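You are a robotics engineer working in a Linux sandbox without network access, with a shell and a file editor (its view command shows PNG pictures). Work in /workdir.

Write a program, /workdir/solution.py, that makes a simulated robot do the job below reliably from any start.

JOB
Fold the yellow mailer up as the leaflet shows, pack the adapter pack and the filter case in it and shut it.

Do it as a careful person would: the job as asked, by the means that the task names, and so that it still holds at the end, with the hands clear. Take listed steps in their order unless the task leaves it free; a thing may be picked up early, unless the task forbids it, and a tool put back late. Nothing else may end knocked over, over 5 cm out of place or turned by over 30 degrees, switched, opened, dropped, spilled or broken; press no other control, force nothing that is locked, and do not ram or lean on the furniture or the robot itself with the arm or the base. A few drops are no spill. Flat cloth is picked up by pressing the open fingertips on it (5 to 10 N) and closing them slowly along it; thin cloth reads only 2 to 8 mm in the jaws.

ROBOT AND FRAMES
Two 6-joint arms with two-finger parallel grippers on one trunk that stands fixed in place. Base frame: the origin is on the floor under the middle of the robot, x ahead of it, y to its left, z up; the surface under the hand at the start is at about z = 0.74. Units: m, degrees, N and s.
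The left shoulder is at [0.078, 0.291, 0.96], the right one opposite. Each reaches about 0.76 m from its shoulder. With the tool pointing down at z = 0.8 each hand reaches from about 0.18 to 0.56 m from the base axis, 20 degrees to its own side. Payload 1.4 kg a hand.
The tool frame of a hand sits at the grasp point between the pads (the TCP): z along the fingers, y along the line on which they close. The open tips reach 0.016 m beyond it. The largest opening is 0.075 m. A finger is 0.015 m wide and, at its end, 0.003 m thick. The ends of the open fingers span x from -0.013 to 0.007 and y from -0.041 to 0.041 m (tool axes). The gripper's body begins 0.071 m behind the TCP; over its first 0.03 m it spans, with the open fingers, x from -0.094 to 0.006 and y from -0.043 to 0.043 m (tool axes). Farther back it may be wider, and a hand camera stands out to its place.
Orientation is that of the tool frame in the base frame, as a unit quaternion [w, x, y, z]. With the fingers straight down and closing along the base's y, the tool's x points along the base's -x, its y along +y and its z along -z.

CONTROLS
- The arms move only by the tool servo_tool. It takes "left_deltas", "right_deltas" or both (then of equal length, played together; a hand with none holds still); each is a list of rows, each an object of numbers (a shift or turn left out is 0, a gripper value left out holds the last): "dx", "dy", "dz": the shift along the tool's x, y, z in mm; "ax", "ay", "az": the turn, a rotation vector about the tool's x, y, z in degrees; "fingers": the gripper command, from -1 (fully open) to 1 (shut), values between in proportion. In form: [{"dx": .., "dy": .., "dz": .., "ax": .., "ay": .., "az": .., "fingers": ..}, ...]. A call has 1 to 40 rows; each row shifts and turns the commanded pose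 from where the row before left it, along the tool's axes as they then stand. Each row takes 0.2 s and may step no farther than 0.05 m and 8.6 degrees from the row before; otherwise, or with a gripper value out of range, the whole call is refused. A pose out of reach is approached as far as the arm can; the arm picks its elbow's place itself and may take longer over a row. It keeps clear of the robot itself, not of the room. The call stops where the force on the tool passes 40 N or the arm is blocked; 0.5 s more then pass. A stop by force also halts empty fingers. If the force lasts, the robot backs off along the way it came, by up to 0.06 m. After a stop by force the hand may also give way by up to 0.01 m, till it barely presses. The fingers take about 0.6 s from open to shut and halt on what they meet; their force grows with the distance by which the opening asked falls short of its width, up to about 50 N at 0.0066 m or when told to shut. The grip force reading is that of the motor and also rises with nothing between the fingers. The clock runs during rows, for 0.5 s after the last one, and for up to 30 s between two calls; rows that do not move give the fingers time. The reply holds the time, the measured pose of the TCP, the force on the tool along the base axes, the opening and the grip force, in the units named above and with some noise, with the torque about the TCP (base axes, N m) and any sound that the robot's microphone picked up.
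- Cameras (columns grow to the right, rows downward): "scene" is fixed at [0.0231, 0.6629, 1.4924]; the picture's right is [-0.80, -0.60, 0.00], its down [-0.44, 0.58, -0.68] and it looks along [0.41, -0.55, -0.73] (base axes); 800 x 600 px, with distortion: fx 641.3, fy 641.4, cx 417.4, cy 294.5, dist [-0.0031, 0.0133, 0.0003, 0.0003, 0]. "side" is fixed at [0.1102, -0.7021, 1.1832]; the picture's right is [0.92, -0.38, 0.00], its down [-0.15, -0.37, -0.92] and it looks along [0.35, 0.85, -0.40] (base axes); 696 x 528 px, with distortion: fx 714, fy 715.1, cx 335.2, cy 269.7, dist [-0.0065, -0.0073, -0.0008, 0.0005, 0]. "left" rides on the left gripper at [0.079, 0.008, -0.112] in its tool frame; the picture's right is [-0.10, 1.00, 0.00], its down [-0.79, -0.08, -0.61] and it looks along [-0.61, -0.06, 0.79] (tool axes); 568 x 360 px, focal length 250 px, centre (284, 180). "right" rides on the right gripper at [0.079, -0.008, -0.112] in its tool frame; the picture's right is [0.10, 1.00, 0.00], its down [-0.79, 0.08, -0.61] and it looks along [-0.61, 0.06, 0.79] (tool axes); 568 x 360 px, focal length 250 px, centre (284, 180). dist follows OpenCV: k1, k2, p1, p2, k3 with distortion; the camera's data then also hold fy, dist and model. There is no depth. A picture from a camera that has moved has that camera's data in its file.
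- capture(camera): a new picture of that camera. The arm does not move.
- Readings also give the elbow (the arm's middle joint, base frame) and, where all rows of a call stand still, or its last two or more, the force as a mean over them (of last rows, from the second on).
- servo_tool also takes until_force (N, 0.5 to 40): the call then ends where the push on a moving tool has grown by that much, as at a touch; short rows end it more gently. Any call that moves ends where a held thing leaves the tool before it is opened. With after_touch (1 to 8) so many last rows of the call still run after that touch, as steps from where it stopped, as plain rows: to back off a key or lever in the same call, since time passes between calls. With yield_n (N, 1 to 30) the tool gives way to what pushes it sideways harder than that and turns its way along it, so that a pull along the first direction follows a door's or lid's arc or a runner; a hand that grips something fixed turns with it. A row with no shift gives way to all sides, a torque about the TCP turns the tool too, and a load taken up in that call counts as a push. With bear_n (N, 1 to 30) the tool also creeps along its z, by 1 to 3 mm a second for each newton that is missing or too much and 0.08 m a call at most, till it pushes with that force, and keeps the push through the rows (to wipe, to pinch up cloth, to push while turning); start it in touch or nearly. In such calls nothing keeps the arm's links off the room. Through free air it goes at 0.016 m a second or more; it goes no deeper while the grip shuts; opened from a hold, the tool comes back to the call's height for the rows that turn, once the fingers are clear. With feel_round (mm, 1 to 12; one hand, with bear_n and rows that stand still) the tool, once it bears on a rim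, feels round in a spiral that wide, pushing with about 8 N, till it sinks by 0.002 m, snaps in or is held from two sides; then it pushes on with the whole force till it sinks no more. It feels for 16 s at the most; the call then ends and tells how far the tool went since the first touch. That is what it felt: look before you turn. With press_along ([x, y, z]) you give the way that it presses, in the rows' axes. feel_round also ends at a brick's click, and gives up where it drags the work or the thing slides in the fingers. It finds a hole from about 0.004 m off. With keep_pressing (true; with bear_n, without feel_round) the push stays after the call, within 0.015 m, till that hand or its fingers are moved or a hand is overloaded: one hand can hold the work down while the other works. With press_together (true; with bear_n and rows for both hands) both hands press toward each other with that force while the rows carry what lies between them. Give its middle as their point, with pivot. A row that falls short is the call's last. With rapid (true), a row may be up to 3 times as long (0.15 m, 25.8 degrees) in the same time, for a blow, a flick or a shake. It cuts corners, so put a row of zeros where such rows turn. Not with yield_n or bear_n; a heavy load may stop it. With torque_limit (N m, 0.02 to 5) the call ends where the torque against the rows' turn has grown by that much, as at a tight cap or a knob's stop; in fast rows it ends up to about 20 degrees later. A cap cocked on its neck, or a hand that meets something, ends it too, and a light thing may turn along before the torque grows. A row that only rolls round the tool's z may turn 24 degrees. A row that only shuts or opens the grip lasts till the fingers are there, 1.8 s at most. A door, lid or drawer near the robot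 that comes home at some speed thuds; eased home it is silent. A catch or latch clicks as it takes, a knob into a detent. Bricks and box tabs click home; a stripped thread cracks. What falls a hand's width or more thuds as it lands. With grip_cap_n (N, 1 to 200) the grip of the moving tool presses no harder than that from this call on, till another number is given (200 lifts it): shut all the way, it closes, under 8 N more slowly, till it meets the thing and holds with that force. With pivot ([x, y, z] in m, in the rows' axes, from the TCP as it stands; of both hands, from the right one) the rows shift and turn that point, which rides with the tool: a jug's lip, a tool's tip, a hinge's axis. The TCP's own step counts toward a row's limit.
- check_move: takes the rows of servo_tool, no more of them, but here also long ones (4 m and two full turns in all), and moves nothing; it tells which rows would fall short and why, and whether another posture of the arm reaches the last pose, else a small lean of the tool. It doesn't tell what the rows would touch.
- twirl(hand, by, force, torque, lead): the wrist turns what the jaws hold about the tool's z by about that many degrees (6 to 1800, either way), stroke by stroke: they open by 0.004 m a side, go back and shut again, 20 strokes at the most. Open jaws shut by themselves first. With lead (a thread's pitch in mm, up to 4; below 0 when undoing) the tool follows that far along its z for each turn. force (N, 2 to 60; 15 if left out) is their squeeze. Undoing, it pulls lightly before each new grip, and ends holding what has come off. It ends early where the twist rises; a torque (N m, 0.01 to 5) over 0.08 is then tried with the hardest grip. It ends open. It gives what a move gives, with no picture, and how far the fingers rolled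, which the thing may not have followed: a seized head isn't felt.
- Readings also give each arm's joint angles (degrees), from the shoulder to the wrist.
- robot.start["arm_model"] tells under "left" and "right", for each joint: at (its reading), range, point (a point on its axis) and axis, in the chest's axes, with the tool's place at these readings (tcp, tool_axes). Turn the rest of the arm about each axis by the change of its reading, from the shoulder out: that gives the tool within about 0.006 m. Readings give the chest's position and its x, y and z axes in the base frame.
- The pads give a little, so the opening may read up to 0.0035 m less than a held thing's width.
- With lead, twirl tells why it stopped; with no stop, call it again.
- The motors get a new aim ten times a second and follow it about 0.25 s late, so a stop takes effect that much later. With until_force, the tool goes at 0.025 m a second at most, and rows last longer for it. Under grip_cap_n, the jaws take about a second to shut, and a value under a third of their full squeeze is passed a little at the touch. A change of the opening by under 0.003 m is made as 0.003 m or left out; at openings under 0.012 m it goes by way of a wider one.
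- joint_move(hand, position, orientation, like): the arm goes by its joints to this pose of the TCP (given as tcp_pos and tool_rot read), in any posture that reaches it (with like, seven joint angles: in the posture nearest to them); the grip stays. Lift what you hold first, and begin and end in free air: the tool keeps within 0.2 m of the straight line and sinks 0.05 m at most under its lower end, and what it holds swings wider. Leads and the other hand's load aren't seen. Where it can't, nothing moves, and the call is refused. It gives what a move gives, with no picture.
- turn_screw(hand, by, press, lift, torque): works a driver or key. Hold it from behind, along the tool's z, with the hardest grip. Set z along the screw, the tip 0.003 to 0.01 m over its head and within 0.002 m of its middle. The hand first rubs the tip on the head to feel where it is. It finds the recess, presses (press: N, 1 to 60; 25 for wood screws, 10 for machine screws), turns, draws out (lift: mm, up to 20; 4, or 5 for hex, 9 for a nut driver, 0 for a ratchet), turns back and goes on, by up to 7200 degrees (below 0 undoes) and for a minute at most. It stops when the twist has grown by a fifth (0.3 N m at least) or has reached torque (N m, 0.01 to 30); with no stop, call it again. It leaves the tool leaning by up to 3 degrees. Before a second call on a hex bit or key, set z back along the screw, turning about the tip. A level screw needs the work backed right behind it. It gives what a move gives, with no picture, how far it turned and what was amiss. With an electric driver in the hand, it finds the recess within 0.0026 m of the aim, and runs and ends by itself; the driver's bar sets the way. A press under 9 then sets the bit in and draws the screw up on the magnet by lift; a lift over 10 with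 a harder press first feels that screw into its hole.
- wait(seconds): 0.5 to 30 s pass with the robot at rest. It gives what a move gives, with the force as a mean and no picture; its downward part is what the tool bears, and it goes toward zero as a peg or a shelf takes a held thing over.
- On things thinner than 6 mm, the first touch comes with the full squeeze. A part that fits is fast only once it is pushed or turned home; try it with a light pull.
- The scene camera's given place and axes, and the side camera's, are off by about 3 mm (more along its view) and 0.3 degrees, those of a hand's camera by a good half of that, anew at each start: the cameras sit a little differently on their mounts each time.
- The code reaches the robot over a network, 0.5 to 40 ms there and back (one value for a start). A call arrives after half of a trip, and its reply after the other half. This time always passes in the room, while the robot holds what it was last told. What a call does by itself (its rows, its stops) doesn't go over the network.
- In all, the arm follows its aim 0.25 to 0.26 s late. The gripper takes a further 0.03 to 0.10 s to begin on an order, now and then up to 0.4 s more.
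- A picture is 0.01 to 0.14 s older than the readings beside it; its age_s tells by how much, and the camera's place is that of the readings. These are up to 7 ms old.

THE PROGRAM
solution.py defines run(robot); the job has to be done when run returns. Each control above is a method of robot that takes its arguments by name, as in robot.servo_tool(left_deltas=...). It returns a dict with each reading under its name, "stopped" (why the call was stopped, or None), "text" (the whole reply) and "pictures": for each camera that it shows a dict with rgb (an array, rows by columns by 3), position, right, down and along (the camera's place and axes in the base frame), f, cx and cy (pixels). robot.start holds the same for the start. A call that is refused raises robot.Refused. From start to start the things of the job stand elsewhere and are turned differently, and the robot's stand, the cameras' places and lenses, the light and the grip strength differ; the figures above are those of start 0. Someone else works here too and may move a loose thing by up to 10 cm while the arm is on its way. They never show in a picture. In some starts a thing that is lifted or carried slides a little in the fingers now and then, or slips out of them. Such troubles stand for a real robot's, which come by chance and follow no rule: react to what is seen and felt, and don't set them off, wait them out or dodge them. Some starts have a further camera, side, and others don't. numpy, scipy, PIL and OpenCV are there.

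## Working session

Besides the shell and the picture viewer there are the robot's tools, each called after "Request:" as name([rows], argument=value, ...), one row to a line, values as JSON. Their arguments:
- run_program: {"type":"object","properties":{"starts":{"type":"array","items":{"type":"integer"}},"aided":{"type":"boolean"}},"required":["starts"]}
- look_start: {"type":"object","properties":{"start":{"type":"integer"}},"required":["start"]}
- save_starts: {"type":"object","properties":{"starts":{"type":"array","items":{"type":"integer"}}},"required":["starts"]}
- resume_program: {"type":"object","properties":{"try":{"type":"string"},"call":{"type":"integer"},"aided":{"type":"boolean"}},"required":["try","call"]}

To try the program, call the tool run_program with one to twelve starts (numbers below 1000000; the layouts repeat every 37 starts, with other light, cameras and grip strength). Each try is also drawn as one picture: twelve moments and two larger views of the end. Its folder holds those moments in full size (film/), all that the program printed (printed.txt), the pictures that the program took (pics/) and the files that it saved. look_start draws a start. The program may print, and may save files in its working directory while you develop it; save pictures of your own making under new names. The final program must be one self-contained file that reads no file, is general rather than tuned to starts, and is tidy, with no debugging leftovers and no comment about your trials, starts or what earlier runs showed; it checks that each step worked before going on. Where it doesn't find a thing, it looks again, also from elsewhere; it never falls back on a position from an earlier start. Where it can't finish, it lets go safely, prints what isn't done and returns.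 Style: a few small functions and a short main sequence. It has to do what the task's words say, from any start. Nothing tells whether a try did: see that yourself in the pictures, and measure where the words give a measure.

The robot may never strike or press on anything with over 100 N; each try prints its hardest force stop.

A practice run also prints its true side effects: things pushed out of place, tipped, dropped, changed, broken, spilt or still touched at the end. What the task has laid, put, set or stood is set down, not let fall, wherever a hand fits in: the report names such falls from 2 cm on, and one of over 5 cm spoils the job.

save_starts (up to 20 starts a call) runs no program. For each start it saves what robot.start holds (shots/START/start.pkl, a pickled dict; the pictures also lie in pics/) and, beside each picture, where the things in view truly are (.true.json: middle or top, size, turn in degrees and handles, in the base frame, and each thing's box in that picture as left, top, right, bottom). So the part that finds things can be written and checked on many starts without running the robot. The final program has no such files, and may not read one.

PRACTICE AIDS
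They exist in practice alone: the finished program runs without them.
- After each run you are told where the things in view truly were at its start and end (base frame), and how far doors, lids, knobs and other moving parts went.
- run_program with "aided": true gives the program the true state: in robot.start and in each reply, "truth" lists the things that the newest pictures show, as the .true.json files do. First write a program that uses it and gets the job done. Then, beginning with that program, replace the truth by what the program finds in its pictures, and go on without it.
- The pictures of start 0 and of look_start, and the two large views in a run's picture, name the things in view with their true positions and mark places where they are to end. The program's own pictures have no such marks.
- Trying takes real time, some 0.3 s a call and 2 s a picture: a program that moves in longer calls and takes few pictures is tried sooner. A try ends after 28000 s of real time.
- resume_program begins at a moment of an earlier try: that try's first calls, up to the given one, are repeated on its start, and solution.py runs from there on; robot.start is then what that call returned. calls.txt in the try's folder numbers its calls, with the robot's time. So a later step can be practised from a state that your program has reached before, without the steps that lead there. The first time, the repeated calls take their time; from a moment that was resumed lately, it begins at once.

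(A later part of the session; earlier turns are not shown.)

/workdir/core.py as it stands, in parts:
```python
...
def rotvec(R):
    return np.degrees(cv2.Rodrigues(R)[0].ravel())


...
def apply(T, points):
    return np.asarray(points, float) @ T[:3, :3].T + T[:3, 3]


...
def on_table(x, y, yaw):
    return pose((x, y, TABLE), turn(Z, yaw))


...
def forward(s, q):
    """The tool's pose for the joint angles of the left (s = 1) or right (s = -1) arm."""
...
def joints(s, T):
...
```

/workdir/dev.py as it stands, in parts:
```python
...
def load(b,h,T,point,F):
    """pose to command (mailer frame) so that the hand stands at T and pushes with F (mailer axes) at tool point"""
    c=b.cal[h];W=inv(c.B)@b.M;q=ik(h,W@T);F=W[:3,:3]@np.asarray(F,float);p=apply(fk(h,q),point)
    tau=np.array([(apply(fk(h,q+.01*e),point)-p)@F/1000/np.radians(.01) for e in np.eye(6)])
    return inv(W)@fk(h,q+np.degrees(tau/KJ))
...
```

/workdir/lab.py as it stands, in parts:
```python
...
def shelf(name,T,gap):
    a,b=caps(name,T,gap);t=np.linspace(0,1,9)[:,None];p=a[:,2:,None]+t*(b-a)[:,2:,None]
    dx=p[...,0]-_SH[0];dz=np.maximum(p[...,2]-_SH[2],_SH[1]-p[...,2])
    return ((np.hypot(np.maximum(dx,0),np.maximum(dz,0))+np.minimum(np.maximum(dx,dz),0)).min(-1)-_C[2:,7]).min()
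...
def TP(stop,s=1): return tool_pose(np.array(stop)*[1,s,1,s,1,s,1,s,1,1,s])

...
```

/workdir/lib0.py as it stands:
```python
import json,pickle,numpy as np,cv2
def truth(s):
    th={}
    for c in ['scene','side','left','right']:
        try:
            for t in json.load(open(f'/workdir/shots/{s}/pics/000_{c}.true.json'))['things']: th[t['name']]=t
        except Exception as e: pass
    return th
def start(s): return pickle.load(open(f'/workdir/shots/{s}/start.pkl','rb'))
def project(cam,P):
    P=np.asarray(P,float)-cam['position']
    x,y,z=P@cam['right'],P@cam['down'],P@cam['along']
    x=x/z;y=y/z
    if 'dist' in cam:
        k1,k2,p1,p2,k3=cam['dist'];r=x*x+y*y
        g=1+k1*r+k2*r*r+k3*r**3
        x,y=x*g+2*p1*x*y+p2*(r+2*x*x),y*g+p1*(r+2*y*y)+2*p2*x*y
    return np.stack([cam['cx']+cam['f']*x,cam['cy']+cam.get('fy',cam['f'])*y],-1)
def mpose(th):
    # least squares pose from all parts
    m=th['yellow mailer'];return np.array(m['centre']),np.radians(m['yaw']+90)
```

```bash
cd /workdir && cat > feas3.py <<'E'
import pickle,sys
from plan import *
LOG=pickle.load(open('log.pkl','rb'))
ROOM=np.array([[-143,168],[-83,113],[26,168],[-82,82],[8,172],[-112,112]])
def soft(s,T,tip):
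    q=joints(s,T);c=q.clip(*ROOM.T)
    if (c==q).all(): return q,0
    def mis(q):
        A=forward(s,q);return np.r_[(apply(A,tip)-apply(T,tip))*3,rotvec(T[:3,:3].T@A[:3,:3])]
    r=least_squares(mis,c,bounds=ROOM.T+np.array([[-1e-6],[1e-6]]),xtol=1e-3);return r.x,np.linalg.norm(r.fun[3:])
def ev(stage,w):
    best=(0,'');sb=(99,'')
    seen=set()
    for st,(fn,ln),s,x in LOG:
        if st!=stage or fn=='survey' or (s,x.tobytes()) in seen or (fn=='go' and x[8]>14): continue
        seen.add((s,x.tobytes()))
        T=on_table(*w)@TP(x,s);q,d=soft(s,T,TIP+s*x[7]*x[6]/2*Y);T=forward(s,q)
        if d>best[0]: best=(d,f"{'L' if s>0 else 'R'}{ln}")
        if T[0,3]<380:
            sh=shelf('left' if s>0 else 'right',T,x[6])
            if sh<sb[0]: sb=(sh,f"{'L' if s>0 else 'R'}{ln}")
    return f'{best[0]:2.0f} {best[1]:4s}'+(f'S{sb[0]:.0f}{sb[1]}' if sb[0]<8 else '').ljust(9)
if __name__=='__main__':
  S=sys.argv[1].split();print(' '*14,*[f'{s:16s}' for s in S])
  for w in eval(sys.argv[2]): print(f'{str(w):14s}',*[ev(s,w) for s in S])
E
python feas3.py "caught front back1 back2 ears1 ears2 side1 side2" "[(x,y,p) for x,y in ((330,120),(345,130),(395,150),(420,180),(395,215),(395,265),(380,265)) for p in (6,10,14)]"
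```

```text
               caught           front            back1            back2            ears1            ears2            side1            side2           
(330, 120, 6)   0     S-4L13     0     S-6L26     0     S3R41      0                0                0     S-16L73    0     S-7L103    0     S-5L129  
(330, 120, 10)  0     S-0L13     0     S-6L26     0                0     S2L60      0                0     S-26L73    0     S-18L115   0     S-11L129 
(330, 120, 14)  0     S2L13      0     S-5L26     0                0     S1L60      0                0     S-29L73    2 L103S-29L101   0     S-16L129 
(345, 130, 6)   0                0                0                0                0                0     S-1L73     0                0              
(345, 130, 10)  0                0                0                0                0                0     S-21L73    0     S-3L115    0     S4L129   
(345, 130, 14)  0                0                0                0     S1L60      0                0     S-27L73    0     S-23L115   0     S-2L129  
(395, 150, 6)   0                0                0                0                0                0                0                0              
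(395, 150, 10)  0                0                0                0                0                0                0                0              
(395, 150, 14)  0                0                0                0                0                0                0                0              
(420, 180, 6)   0                0                4 L40            1 L60            1 L84            3 L81            0                0              
(420, 180, 10)  0                0                0 L40            0                1 R74            0                0                0              
(420, 180, 14)  0                0                0                0                6 R74            0                0                0              
(395, 215, 6)   0                0                3 L40            3 L60            7 L491           5 L73            0                0              
(395, 215, 10)  0                0                0                0                5 L491           2 L73            0                0              
(395, 215, 14)  0                0                0                0                4 R74            0                0                0              
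(395, 265, 6)   0                0 R24            6 L40            8 L60           13 L84           12 L73            0                0 R127         
(395, 265, 10)  0                3 R24            4 L40            5 L60           10 L491           8 L73            0                1 R127         
(395, 265, 14)  0                6 R24            1 L40            2 L60            9 R74            5 L73            0                2 R127         
(380, 265, 6)   0                0                4 L40            7 L60           14 L84           11 L73            0                0              
(380, 265, 10)  0                1 R24            2 L40            4 L60           12 L491           8 L73            0                0              
(380, 265, 14)  0                4 R24            0                1 L60            9 L491           5 L73 S-5L73     0                0              
```

```bash
cd /workdir && ls runs/*/pic*.pkl | wc -l && python - <<'E'
import lib0,numpy as np
np.set_printoptions(precision=0,suppress=True)
P=np.array([np.r_[lib0.start(n)['left_tcp_pos'],lib0.start(n)['right_tcp_pos']] for n in range(37)])*1000
print(P.min(0),P.max(0))
for n in (0,5,14): s=lib0.start(n);print(s['left_tool_rot'],s['right_tool_rot'],{k:v['rgb'].shape for k,v in s['pictures'].items()})
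print([n for n in range(37) if 'side' not in lib0.start(n)['pictures']])
print(lib0.start(0).keys())
E
python - <<'E'
import glob,pickle,cv2,numpy as np
fs=sorted(glob.glob('/workdir/runs/06[1-8]*/pic*.pkl'));print(len(fs),[f[14:17]+f[-7:-4] for f in fs])
sel=[f for f in fs if f[14:17] in('061','068')][:12]
I=[cv2.putText(pickle.load(open(f,'rb'))['pic']['rgb'][...,::-1].copy(),f[14:17]+f[-7:-4],(5,20),0,.6,(255,255,255),2) for f in sel[:2]+sel[-6:]]
cv2.imwrite('/workdir/v/a.png',cv2.resize(np.vstack([np.hstack(I[i:i+4]) for i in (0,4)]),None,fx=.7,fy=.7,interpolation=cv2.INTER_AREA))
E
```

```text
75
[ 228.   54.  797.  235. -588.  947.] [ 365.  580. 1019.  382.  -88. 1022.]
[-0.001, 0.002, 1.0, -0.001] [0.002, -0.001, 1.0, 0.001] {'scene': (600, 800, 3), 'right': (360, 568, 3), 'left': (360, 568, 3), 'side': (528, 696, 3)}
[0.0, 0.001, 1.0, -0.002] [0.0, 0.002, 1.0, -0.005] {'scene': (600, 800, 3), 'right': (360, 568, 3), 'left': (360, 568, 3), 'side': (528, 696, 3)}
[-0.001, 0.002, 1.0, -0.003] [0.0, -0.001, 1.0, 0.002] {'scene': (600, 800, 3), 'right': (360, 568, 3), 'left': (360, 568, 3), 'side': (528, 696, 3)}
[]
dict_keys(['stopped', 'text', 'clock', 'left_tcp_pos', 'left_tool_rot', 'left_wrist_force', 'left_torque', 'left_gripper_width', 'left_gripper_force', 'left_joint angles', 'left_elbow', 'right_tcp_pos', 'right_tool_rot', 'right_wrist_force', 'right_torque', 'right_gripper_width', 'right_gripper_force', 'right_joint angles', 'right_elbow', 'chest position', 'chest axes', 'pictures', 'arm_model'])
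22 ['061132', '061133', '061151', '061152', '062168', '062169', '062181', '062182', '063171', '063172', '063187', '063188', '065202', '065203', '066204', '066205', '068168', '068169', '068181', '068182', '068198', '068199']
```

View /workdir/v/a.png

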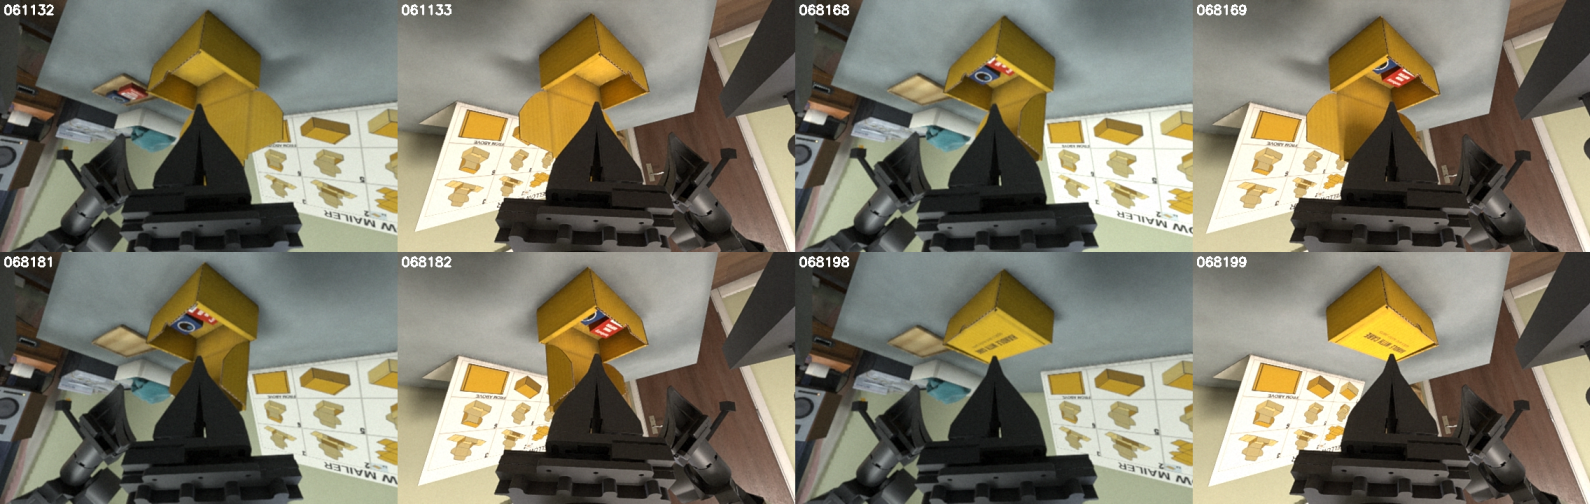

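```bash
cd /workdir; ls; wc -l *.py; cat core.py
```

```text
__pycache__
blank0.py
cal1.pkl
cal1.py
cal2.py
cal3.py
cal34.pkl
cal4.py
caps.pkl
caps.py
core.py
dev.py
dry.py
env.py
feas.py
feas2.py
feas3.py
geo.py
gv.py
kin.py
lab.py
lib0.py
log.pkl
marks.pkl
old
p1.py
p10.py
p11.py
p12.py
p13.py
p14.py
p15.py
p16.py
p17.py
p18.py
p2.py
p3.py
p4.py
p5.py
p6.py
p7.py
p8.py
p9.py
pics
plan.py
runs
shots
sight34.pkl
solution.py
sp.npy
start0
state.pkl
stiff.py
t1.py
t2.py
tab.py
top.py
v
   51 blank0.py
   15 cal1.py
   27 cal2.py
   43 cal3.py
   12 cal4.py
   50 caps.py
  511 core.py
  131 dev.py
    7 dry.py
   22 env.py
   16 feas.py
   19 feas2.py
   25 feas3.py
   23 geo.py
   16 gv.py
   59 kin.py
  172 lab.py
   21 lib0.py
   19 p1.py
   19 p10.py
   19 p11.py
   20 p12.py
   23 p13.py
   17 p14.py
   19 p15.py
    7 p16.py
   10 p17.py
   14 p18.py
   13 p2.py
   16 p3.py
    8 p4.py
   10 p5.py
    8 p6.py
   12 p7.py
   16 p8.py
   15 p9.py
   40 plan.py
  226 solution.py
   21 stiff.py
   17 t1.py
   13 t2.py
   14 tab.py
   17 top.py
 1833 total
import re

import cv2
import numpy as np
from scipy.ndimage import map_coordinates
from scipy.optimize import least_squares

X, Y, Z = np.eye(3)
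TABLE = 740.0
CARD = 2.6


class Failed(Exception):
    """A step that did not work."""


# ---------------------------------------------------------------- geometry

def turn(axis, degrees):
    return cv2.Rodrigues(np.radians(np.asarray(axis, float) * degrees))[0]


def rotvec(R):
    return np.degrees(cv2.Rodrigues(R)[0].ravel())


def pose(p=(0, 0, 0), R=np.eye(3)):
    T = np.eye(4)
    T[:3, :3], T[:3, 3] = R, p
    return T


def inv(T):
    return pose(-T[:3, :3].T @ T[:3, 3], T[:3, :3].T)


def apply(T, points):
    return np.asarray(points, float) @ T[:3, :3].T + T[:3, 3]


def shift(v):
    """The pose for a shift and a rotation vector."""
    return pose(v[:3], turn(v[3:], 1))


def unshift(T):
    return np.r_[T[:3, 3], rotvec(T[:3, :3])]


def on_table(x, y, yaw):
    return pose((x, y, TABLE), turn(Z, yaw))


def place_of(T):
    return np.array([T[0, 3], T[1, 3], np.degrees(np.arctan2(T[1, 0], T[0, 0]))])


def wrap(degrees, period=360):
    return (degrees + period / 2) % period - period / 2


# ---------------------------------------------------------------- the blank
# Mailer frame: origin under the middle of the floor, x towards the lid, y to the left.

def whole(half):
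    return half + [(x, -y) for x, y in half[::-1]]


def cut_panels():
    """name: (parent, a point on the crease, way out from the crease, outline)"""
    ear = [(59, 85), (59, 133), (63, 137.7), (99.5, 137.7), (113.8, 113), (115.5, 85)]
    panels = {
        'floor': (None, None, None, whole([(-56.5, 88.2), (56.5, 88.2)])),
        'front wall': ('floor', (-56.5, 0), -X,
                       whole([(-106.5, 1), (-109.7, 7.8), (-117.6, 11), (-117.6, 85), (-56.5, 85)])),
        'back wall': ('floor', (56.5, 0), X, whole([(56.5, 85), (117.5, 85)])),
        'lid': ('back wall', (117.5, 0), X, whole([(117.5, 77.3), (227.3, 77.3)])),
        'tuck flap': ('lid', (227.3, 0), X,
                      whole([(227.3, 72.7), (262, 72.6), (272.5, 69.2), (279, 62.7), (282.1, 53)]))}
    for side, s in (('left', 1), ('right', -1)):
        for name, parent, crease, outline in (
                ('front ear', 'front wall', 85, [(-x, y) for x, y in ear]),
                ('back ear', 'back wall', 85, ear),
                ('outer wall', 'floor', 88.2, [(-57.5, 88.2), (-57.5, 149.3), (57.5, 149.3), (57.5, 88.2)]),
                ('wall top', f'{side} outer wall', 149.3, [(-54, 149.3), (-53.8, 156.2), (53.8, 156.2), (54, 149.3)]),
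                ('inner wall', f'{side} wall top', 156.2, [(-53.8, 156.2), (-51, 215.9), (51, 215.9), (53.8, 156.2)]),
                ('lid wing', 'lid', 77.3, [(119.5, 77.3), (122.5, 88.5), (128, 98.3), (138.7, 110.2), (152.4, 120.4),
                                           (168, 129.3), (202.5, 129.3), (220.7, 77.3)])):
            panels[f'{side} {name}'] = (parent, (0, s * crease), s * Y, [(x, s * y) for x, y in outline])
    return panels


PANELS = cut_panels()
NAMES = list(PANELS)
CORNER = np.array([125, 225])


def flat_map():
    """The panel at each place of the flat blank, in half millimetres; -1 beside it."""
    labels = np.full((900, 820), -1, np.int8)
    for i, (_, _, _, outline) in enumerate(PANELS.values()):
        cv2.fillPoly(labels, [np.round((outline + CORNER) * 32).astype(np.int32)], i, shift=4)
    return labels


LABELS = flat_map()


def panel_at(points):
    u, v = np.round((points[:, :2] + CORNER) * 2).astype(int).T
    return LABELS[v.clip(0, 899), u.clip(0, 819)]


def rim_points():
    """Points round each panel: panel, place, outward normal, and whether the card is cut there."""
    rows = []
    for i, (_, _, _, outline) in enumerate(PANELS.values()):
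        P = np.c_[outline, np.zeros(len(outline))]
        Q = np.roll(P, -1, 0)
        sense = np.sign(np.cross(P, Q)[:, 2].sum())
        for a, b in zip(P, Q):
            length = np.linalg.norm(b - a)
            normal = sense * np.cross(b - a, Z) / length
            rows += [(i, *(a + (b - a) * t / length), *normal) for t in np.arange(3, length - 2.9, 4)]
    rows = np.array(rows)
    place, normal = rows[:, 1:4], rows[:, 4:]
    return rows[:, 0].astype(int), place, normal, panel_at(place + 0.8 * normal) < 0


OWNER, RIM, NORMAL, CUT = rim_points()


def panel_poses(fold):
    """Each panel's pose in the mailer frame; its own z = 0 is the middle of the card."""
    poses = {'floor': pose((0, 0, CARD / 2))}
    for name in NAMES[1:]:
        parent, point, way, _ = PANELS[name]
        R, p = turn((way[1], -way[0], 0), fold[name]), np.r_[point, 0]
        poses[name] = poses[parent] @ pose(p - R @ p, R)
    return np.array(list(poses.values()))


class Mailer:
    """Where the mailer lies and how far each crease is folded."""

    def __init__(self, frame, fold=None):
        self.frame = frame
        self.fold = dict(fold or dict.fromkeys(NAMES[1:], 0.0))


# ---------------------------------------------------------------- pictures

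class Picture:
    def __init__(self, data):
        self.data = data
        axes = np.array([data['right'], data['down'], data['along']], float).T
        self.pose = pose(np.array(data['position']) * 1000, turn(rotvec(axes), 1))
        self.rgb = cv2.GaussianBlur(np.asarray(data['rgb'], np.float32), (0, 0), 0.6)
        r, g, b = cv2.split(self.rgb)
        self.chroma = (r + g) / 2 - b
        self.yellow = 2 * (np.minimum(r, 1.25 * g) - b) / (r + g + 20)

    def project(self, points):
        """Pixels of points given in the camera's frame."""
        d = self.data
        x, y = np.moveaxis(points[..., :2] / np.maximum(points[..., 2:], 1), -1, 0)
        k1, k2, p1, p2, k3 = d.get('dist', [0] * 5)
        r = np.minimum(x * x + y * y, 2)
        g = 1 + k1 * r + k2 * r ** 2 + k3 * r ** 3
        x, y = x * g + 2 * p1 * x * y + p2 * (r + 2 * x * x), y * g + p1 * (r + 2 * y * y) + 2 * p2 * x * y
        return np.stack([d['cx'] - 0.5 + d['f'] * x, d['cy'] - 0.5 + d.get('fy', d['f']) * y], -1)

    def pixels(self, points):
        return self.project(apply(inv(self.pose), points))


def sample(image, pixels, outside=np.nan):
    return map_coordinates(image, [pixels[..., 1], pixels[..., 0]], order=1, cval=outside)


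def card_on_ray(poses, eye, points, skip):
    """How far along each ray from the eye (1 at its point) the nearest panel other than skip lies."""
    nearest = np.full(len(points), np.inf)
    for i, T in enumerate(poses):
        a, b = apply(inv(T), eye), apply(inv(T), points)
        t = a[2] / (a[2] - b[:, 2] + 1e-9)
        hit = (t > 0) & (t < 9) & (skip != i) & (panel_at(a + t.clip(0, 9)[:, None] * (b - a)) == i)
        nearest[hit] = np.minimum(nearest[hit], t[hit])
    return nearest


def carry(poses, owner, points):
    return np.einsum('nij,nj->ni', poses[owner, :3, :3], points) + poses[owner, :3, 3]


def expected_edges(picture, mailer):
    """The rim points where the yellow should end in this picture: index, place, pixel and normal."""
    poses = inv(picture.pose) @ mailer.frame @ panel_poses(mailer.fold)
    facing = -np.sign((poses[:, :3, 2] * poses[:, :3, 3]).sum(1))[OWNER, None] * Z * CARD / 2
    points = carry(poses, OWNER, RIM + facing)
    pixel = picture.project(points)

    def seen_step(step):
        return picture.project(carry(poses, OWNER, RIM + facing + step)) - pixel

    normal = seen_step(np.cross(NORMAL, Z)) @ [[0, 1], [-1, 0]]
    normal /= np.linalg.norm(normal, axis=1)[:, None] + 1e-9
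    spread = (seen_step(NORMAL) * normal).sum(1)
    normal *= np.sign(spread)[:, None]
    eye = np.zeros(3)
    beyond = points + np.c_[normal, 0 * spread] * points[:, 2:] * 3 / picture.data['f']
    bare = card_on_ray(poses, eye, beyond, OWNER) == np.inf
    dark_cut = CUT & ((seen_step(-2 * facing) * normal).sum(1) > 1)
    shown = card_on_ray(poses, eye, points, OWNER) > 0.98
    ok = shown & (bare | dark_cut) & (np.abs(spread) > 0.1) & (points[:, 2] > 40)
    ok &= np.isfinite(sample(picture.yellow, pixel))
    return np.flatnonzero(ok), (RIM + facing)[ok], pixel[ok], normal[ok]


def nearest_edges(picture, pixel, normal, reach):
    """How far along each normal the yellow really ends; nan where it doesn't within reach."""
    steps = np.arange(-reach - 3, reach + 3.1, 0.5)
    line = pixel[:, None] + steps[:, None] * normal[:, None]
    chroma, yellow = sample(picture.chroma, line), sample(picture.yellow, line)
    drop = np.nan_to_num(chroma[:, 3:-7] - chroma[:, 7:-3])
    strong = (drop > 0.25 * np.maximum(chroma[:, :-10], 20)) & (yellow[:, :-10] > 0.55)
    peak = strong[:, 1:-1] & (drop[:, 1:-1] >= drop[:, :-2]) & (drop[:, 1:-1] > drop[:, 2:])
    k = np.argmax(peak * (reach + 1 - np.abs(steps[6:-6])), 1)
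    a, b, c = (drop[np.arange(len(k)), k + j] for j in range(3))
    offset = steps[k + 6] + 0.25 * (a - c) / (a - 2 * b + c - 1e-6)
    return np.where(peak.any(1), offset, np.nan)


def fit(pictures, mailer, slack, loose, reaches=(20, 14, 9, 6, 4, 2, 2)):
    """Fit the mailer to the edges in the pictures. slack: the doubt in its pose, loose: that in
    the named creases. Gives the fitted mailer and the share of its expected edges that were found."""
    doubt = np.r_[slack, list(loose.values())]

    def varied(v):
        fold = {name: mailer.fold[name] + a for name, a in zip(loose, v[6:])}
        return Mailer(mailer.frame @ shift(v[:6]), {**mailer.fold, **fold})

    def misfit(v):
        m = varied(v)
        poses = m.frame @ panel_poses(m.fold)
        return np.concatenate([((p.pixels(carry(poses, OWNER[i], rim)) - target) * normal).sum(1)
                               for p, i, rim, target, normal in matches])

    v = np.zeros(len(doubt))
    for reach in reaches:
        matches, expected = [], 1
        for picture in pictures:
            i, rim, pixel, normal = expected_edges(picture, varied(v))
            offset = nearest_edges(picture, pixel, normal, reach)
            ok = np.isfinite(offset)
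            matches.append((picture, i[ok], rim[ok], (pixel + offset[:, None] * normal)[ok], normal[ok]))
            expected += len(i)
        error = misfit(v)
        J = np.array([(misfit(v + 0.01 * e) - error) / 0.01 for e in np.eye(len(v))]).T
        step, scale = np.zeros(len(v)), reach / 4
        for _ in range(6):
            weight = 0.1 / (scale ** 2 + (error + J @ step) ** 2)
            step = -np.linalg.solve(J.T * weight @ J + np.diag(doubt ** -2.0), J.T * weight @ error + v / doubt ** 2)
        v = v + step
    return varied(v), (np.abs(misfit(v)) < 1).sum() / expected


# ---------------------------------------------------------------- the arms

DOWN = np.diag([-1.0, 1, -1])
FLANGE = pose((166.3, 0, -44), np.array([[0, 0, 1.0], [0, 1, 0], [-1, 0, 0]]))
TIP = np.array([3.0, 0, 15])
LIMITS = np.array([[-148, 173], [-88, 118], [14, 175], [-88, 88], [2, 178], [-118, 118]])
STIFFNESS = np.array([350, 420, 160, 21, 21, 14.0])
OPEN = 75.0


def forward(s, q):
    """The tool's pose for the joint angles of the left (s = 1) or right (s = -1) arm."""
    T = np.eye(4)
    for p, axis, angle in (((60, 300 * s, 960), -s * Z, q[0]), ((20, 0, 0), Y, q[1]), ((0, 0, 264), Y, q[2] - 90),
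                           ((245, 0, 60), Y, q[3]), ((74, 0, 0), s * Z, q[4] - 90), ((0, 0, 0), -s * X, q[5])):
        T = T @ pose(p, turn(axis, angle))
    return T @ FLANGE


def joints(s, T):
    wrist = T @ inv(FLANGE)
    x, y, z = wrist[:3, 3] - (60, 300 * s, 960)
    swing = np.degrees(np.arctan2(y, x))
    R = turn(Z, -swing) @ wrist[:3, :3]
    aside = np.degrees(np.arcsin(np.clip(R[1, 0], -1, 1)))
    dip = wrap(np.degrees(np.arctan2(-R[2, 0], R[0, 0])) - 90) + 90
    R = (turn(Y, dip) @ turn(Z, aside)).T @ R
    r = np.hypot(x, y) - 20 - 74 * np.cos(np.radians(dip))
    h = z + 74 * np.sin(np.radians(dip))
    upper, fore = 264, np.hypot(245, 60)
    d = np.clip(np.hypot(r, h), 20, upper + fore - 0.01)
    shoulder = 90 - np.degrees(np.arctan2(h, r) + np.arccos((upper ** 2 + d * d - fore ** 2) / (2 * upper * d)))
    elbow = 180 - np.degrees(np.arccos((upper ** 2 + fore ** 2 - d * d) / (2 * upper * fore)) - np.arctan2(60, 245))
    return np.array([-s * swing, shoulder, elbow, dip - shoulder - elbow + 90, 90 + s * aside,
                     -s * np.degrees(np.arctan2(R[2, 1], R[1, 1]))])


def at(x, y, z, yaw=0, pitch=0, roll=0, gap=0, finger=0, push=0, fx=0, fy=0):
    """A stop of the left hand; the right hand takes its mirror image. The fingertips are at x, y, z:
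    the middle between them, or the tip on the tool's +y (finger = 1) or -y (finger = -1) side.
    At yaw 0 the jaws close along y and the camera is on the -x side. pitch lowers the camera's side,
    roll lowers the -y side. gap is the opening, push the force downward, fx and fy that along x and y."""
    return np.array([x, y, z, yaw, pitch, roll, gap, finger, push, fx, fy], float)


def tool_pose(stop):
    R = turn(Z, stop[3]) @ turn(Y, -stop[4]) @ turn(X, stop[5]) @ DOWN
    return pose(stop[:3] - R @ (TIP + stop[7] * stop[6] / 2 * Y), R)


def stop_of(T, gap, finger):
    R = T[:3, :3] @ DOWN
    angles = np.degrees([np.arctan2(R[1, 0], R[0, 0]), np.arcsin(R[2, 0]), np.arctan2(R[2, 1], R[2, 2])])
    return at(*apply(T, TIP + finger * gap / 2 * Y), *angles, gap, finger)


class Hand:
    """One arm: what it was last told, and how its true poses differ from its readings."""
    DOUBT = np.array([1, 1, 1, 3, 3, 3, 15, 15, 15, 1, 1, 1, 1.5, 1.5, 1.5, 0.2, 0.2, 0.2])

    def __init__(self, name, reply):
        self.name, self.s = name, 1 if name == 'left' else -1
        self.mirror = np.array([1, self.s, 1, self.s, 1, self.s, 1, self.s, 1, 1, self.s])
        self.set_errors(np.zeros(18))
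        self.told = self.aim = self.reading(reply)
        self.gap = min(OPEN, reply[name + '_gripper_width'] * 1000)

    def set_errors(self, errors):
        """Six joint offsets, the shift of the arm's foot and that of the camera."""
        foot = pose((60, 300 * self.s, 900))
        self.errors, self.foot, self.mount = errors, foot @ shift(errors[6:12]) @ inv(foot), shift(errors[12:])

    def reading(self, reply):
        w, *v = reply[self.name + '_tool_rot']
        sine = np.linalg.norm(v)
        return pose(np.array(reply[self.name + '_tcp_pos']) * 1000,
                    turn(np.array(v) / sine, 2 * np.degrees(np.arctan2(sine, w))))

    def true(self, reading):
        return self.foot @ forward(self.s, joints(self.s, reading) + self.errors[:6])

    def order(self, frame, stop):
        """What to tell the arm so that it comes to this stop and pushes as asked."""
        q = joints(self.s, inv(self.foot) @ frame @ tool_pose(stop))
        if stop[8:].any():
            tip = TIP + stop[7] * stop[6] / 2 * Y
            moved = np.array([apply(forward(self.s, q + 0.01 * e), tip) for e in np.eye(6)])
            levers = (moved - apply(forward(self.s, q), tip)) / np.radians(0.01) / 1000
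            q = q + np.degrees(levers @ frame[:3, :3] @ (stop[9], stop[10], -stop[8]) / STIFFNESS)
        return forward(self.s, q - self.errors[:6])

    def path(self, frame, stops, speed):
        """Orders, one for each row, that lead through the stops."""
        stops = np.atleast_2d(stops) * self.mirror
        here = stop_of(inv(frame) @ self.true(self.told), self.gap, stops[0, 7])
        rows = []
        for there in stops:
            here[3] = there[3] + wrap(here[3] - there[3])
            line = np.linspace(here, there, 9)
            orders = [self.order(frame, stop) for stop in line]
            steps = np.array([unshift(inv(a) @ b) for a, b in zip(orders, orders[1:])])
            seconds = 8 * max(np.linalg.norm(steps[:, :3], axis=1).max() / speed,
                              np.linalg.norm(steps[:, 3:], axis=1).max() / 41, abs(there[6] - here[6]) / 800)
            line = np.linspace(here, there, 2 + int(seconds / 0.2))[1:]
            rows += [(self.order(frame, stop), stop[6]) for stop in line]
            here = there.copy()
        return rows

    def row(self, order, gap):
        step = unshift(inv(self.told) @ order)
        step = np.round(step / max(1, np.linalg.norm(step[:3]) / 49.5, np.linalg.norm(step[3:]) / 8.55), 2)
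        self.told, self.aim, self.gap = self.told @ shift(step), order, gap
        values = np.r_[step, np.clip(1 - 2 * gap / OPEN, -1, 1)]
        return dict(zip(('dx', 'dy', 'dz', 'ax', 'ay', 'az', 'fingers'), values.tolist()))


class Cell:
    """The robot and what is known of the things before it."""

    def __init__(self, robot):
        self.robot, self.reply = robot, robot.start
        self.left, self.right = Hand('left', self.reply), Hand('right', self.reply)
        self.mailer = Mailer(on_table(0, 0, 0))

    def other(self, hand):
        return self.right if hand is self.left else self.left

    def park(self, hand):
        """The stop at which the hand is out of the other's way."""
        side = on_table(340, hand.s * 330 + 0.8 * self.mailer.frame[1, 3], 0)
        return stop_of(inv(self.mailer.frame) @ side @ tool_pose(at(0, 0, 200) * hand.mirror), 0, 0) * hand.mirror

    def move(self, plans, speed=240, frame=None, may_slip=False, **options):
        """Lead each hand through its stops, given in the mailer frame unless another is named."""
        frame = self.mailer.frame if frame is None else frame
        paths = {hand: hand.path(frame, stops, speed) for hand, stops in plans.items()}
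        while any(paths.values()):
            count = min(40, max(map(len, paths.values())))
            rows = {hand.name + '_deltas': [hand.row(*(path[i] if i < len(path) else (hand.aim, hand.gap)))
                                            for i in range(count)] for hand, path in paths.items()}
            self.reply = self.robot.servo_tool(**rows, **options)
            stopped = self.reply['stopped']
            if stopped:
                for hand in (self.left, self.right):
                    hand.told = hand.reading(self.reply)
                if not (may_slip and 'left the tool' in stopped):
                    raise Failed(f'the arm stopped: {stopped}')
                count = int(re.search(r'row (\d+)', stopped)[1])
                paths = {hand: paths.get(hand, [])[count:] + [(hand.aim, hand.gap)] for hand in (self.left, self.right)}
            else:
                paths = {hand: path[count:] for hand, path in paths.items()}

    def tip(self, hand, finger=0):
        """Where the hand's fingertips are, in the terms of its stops."""
        T = inv(self.mailer.frame) @ hand.true(hand.reading(self.reply))
        return stop_of(T, self.reply[hand.name + '_gripper_width'] * 1000, finger * hand.s) * hand.mirror

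    def look(self, hand):
        """A picture from the hand's camera, with the camera's true pose."""
        picture = Picture(self.robot.capture(camera=hand.name)['pictures'][hand.name])
        picture.reading = hand.reading(self.reply)
        picture.on_tool = inv(picture.reading) @ picture.pose
        picture.pose = hand.true(picture.reading) @ hand.mount @ picture.on_tool
        return picture


def solve_errors(sightings, frame):
    """Both arms' errors and the blank's place, from its poses as the hand cameras saw them."""
    hands = list(sightings)

    def misfit(v):
        rest = [v[:3] / 20]
        blank = frame @ pose((v[0], v[1], 0), turn(Z, v[2]))
        for hand, errors in zip(hands, v[3:].reshape(-1, 18)):
            hand.set_errors(errors)
            rest.append(errors / Hand.DOUBT)
            for reading, seen in sightings[hand]:
                rest.append(unshift(inv(blank) @ hand.true(reading) @ hand.mount @ seen) / [.4, .4, .4, .1, .1, .1])
        return np.concatenate(rest)

    best = least_squares(misfit, np.zeros(3 + 18 * len(hands)), method='lm').x
    return np.abs(misfit(best)).max(), frame @ pose((best[0], best[1], 0), turn(Z, best[2]))


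# ---------------------------------------------------------------- steps

VIEWS = [at(-10, 130, 110, 0, 15, -45), at(-60, 60, 130, -20, 30, -20), at(-60, 90, 130, -70, 30, 25),
         at(-30, 100, 130, -80, 40, -5), at(-50, 90, 130, -30, 15, -20)]


def settle(stop):
    return [stop] * 3


def calibrate(cell):
    """Look at the flat blank from several sides with each hand and work out the arms' errors."""
    sightings = {}
    for hand in (cell.left, cell.right):
        cell.move({cell.other(hand): [cell.park(cell.other(hand))]})
        sightings[hand] = []
        for view in VIEWS:
            cell.move({hand: settle(view)})
            picture = cell.look(hand)
            seen, share = fit([picture], cell.mailer, [20, 20, 20, 4, 4, 4], {}, (36, 28, 20, 14, 9, 6, 4, 2, 2))
            print(hand.name, round(share, 2), unshift(inv(cell.mailer.frame) @ seen.frame))
            if share > 0.5:
                sightings[hand].append((picture.reading, picture.on_tool @ inv(picture.pose) @ seen.frame))
    worst, cell.mailer.frame = solve_errors(sightings, cell.mailer.frame)
    print('worst', worst, place_of(cell.mailer.frame))


def changed(stop, **values):
    names = 'x y z yaw pitch roll gap finger push fx fy'.split()
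    return np.array([values.get(name, old) for name, old in zip(names, stop)], float)


def above(stop, height):
    return changed(stop, z=stop[2] + height, push=0, fx=0, fy=0)


def press(cell, hand, stop, height=40):
    """Come down on a place and push on it."""
    cell.move({hand: [above(stop, height), above(stop, 8)]})
    cell.move({hand: [above(stop, 0), above(stop, 0), stop, stop]}, speed=50)


def arc(crease, radius, degrees, sense=1):
    """Across and up of a point that swings about a crease."""
    return crease + sense * radius * np.cos(np.radians(degrees)), CARD / 2 + radius * np.sin(np.radians(degrees))




def way(degrees):
    return np.array([np.cos(np.radians(degrees)), np.sin(np.radians(degrees))])


def survey(cell, loose, view=at(-70, 130, 150, -40, 35, -15)):
    """Look at the mailer with both hands and fit its place and the named creases."""
    cell.move({cell.left: settle(view), cell.right: settle(view)})
    pictures = [cell.look(cell.left), cell.look(cell.right)]
    mailer, share = fit(pictures, cell.mailer, [15, 15, 1, 0.5, 0.5, 5], loose)
    cell.mailer = Mailer(on_table(*place_of(mailer.frame)), mailer.fold)
    return share
```

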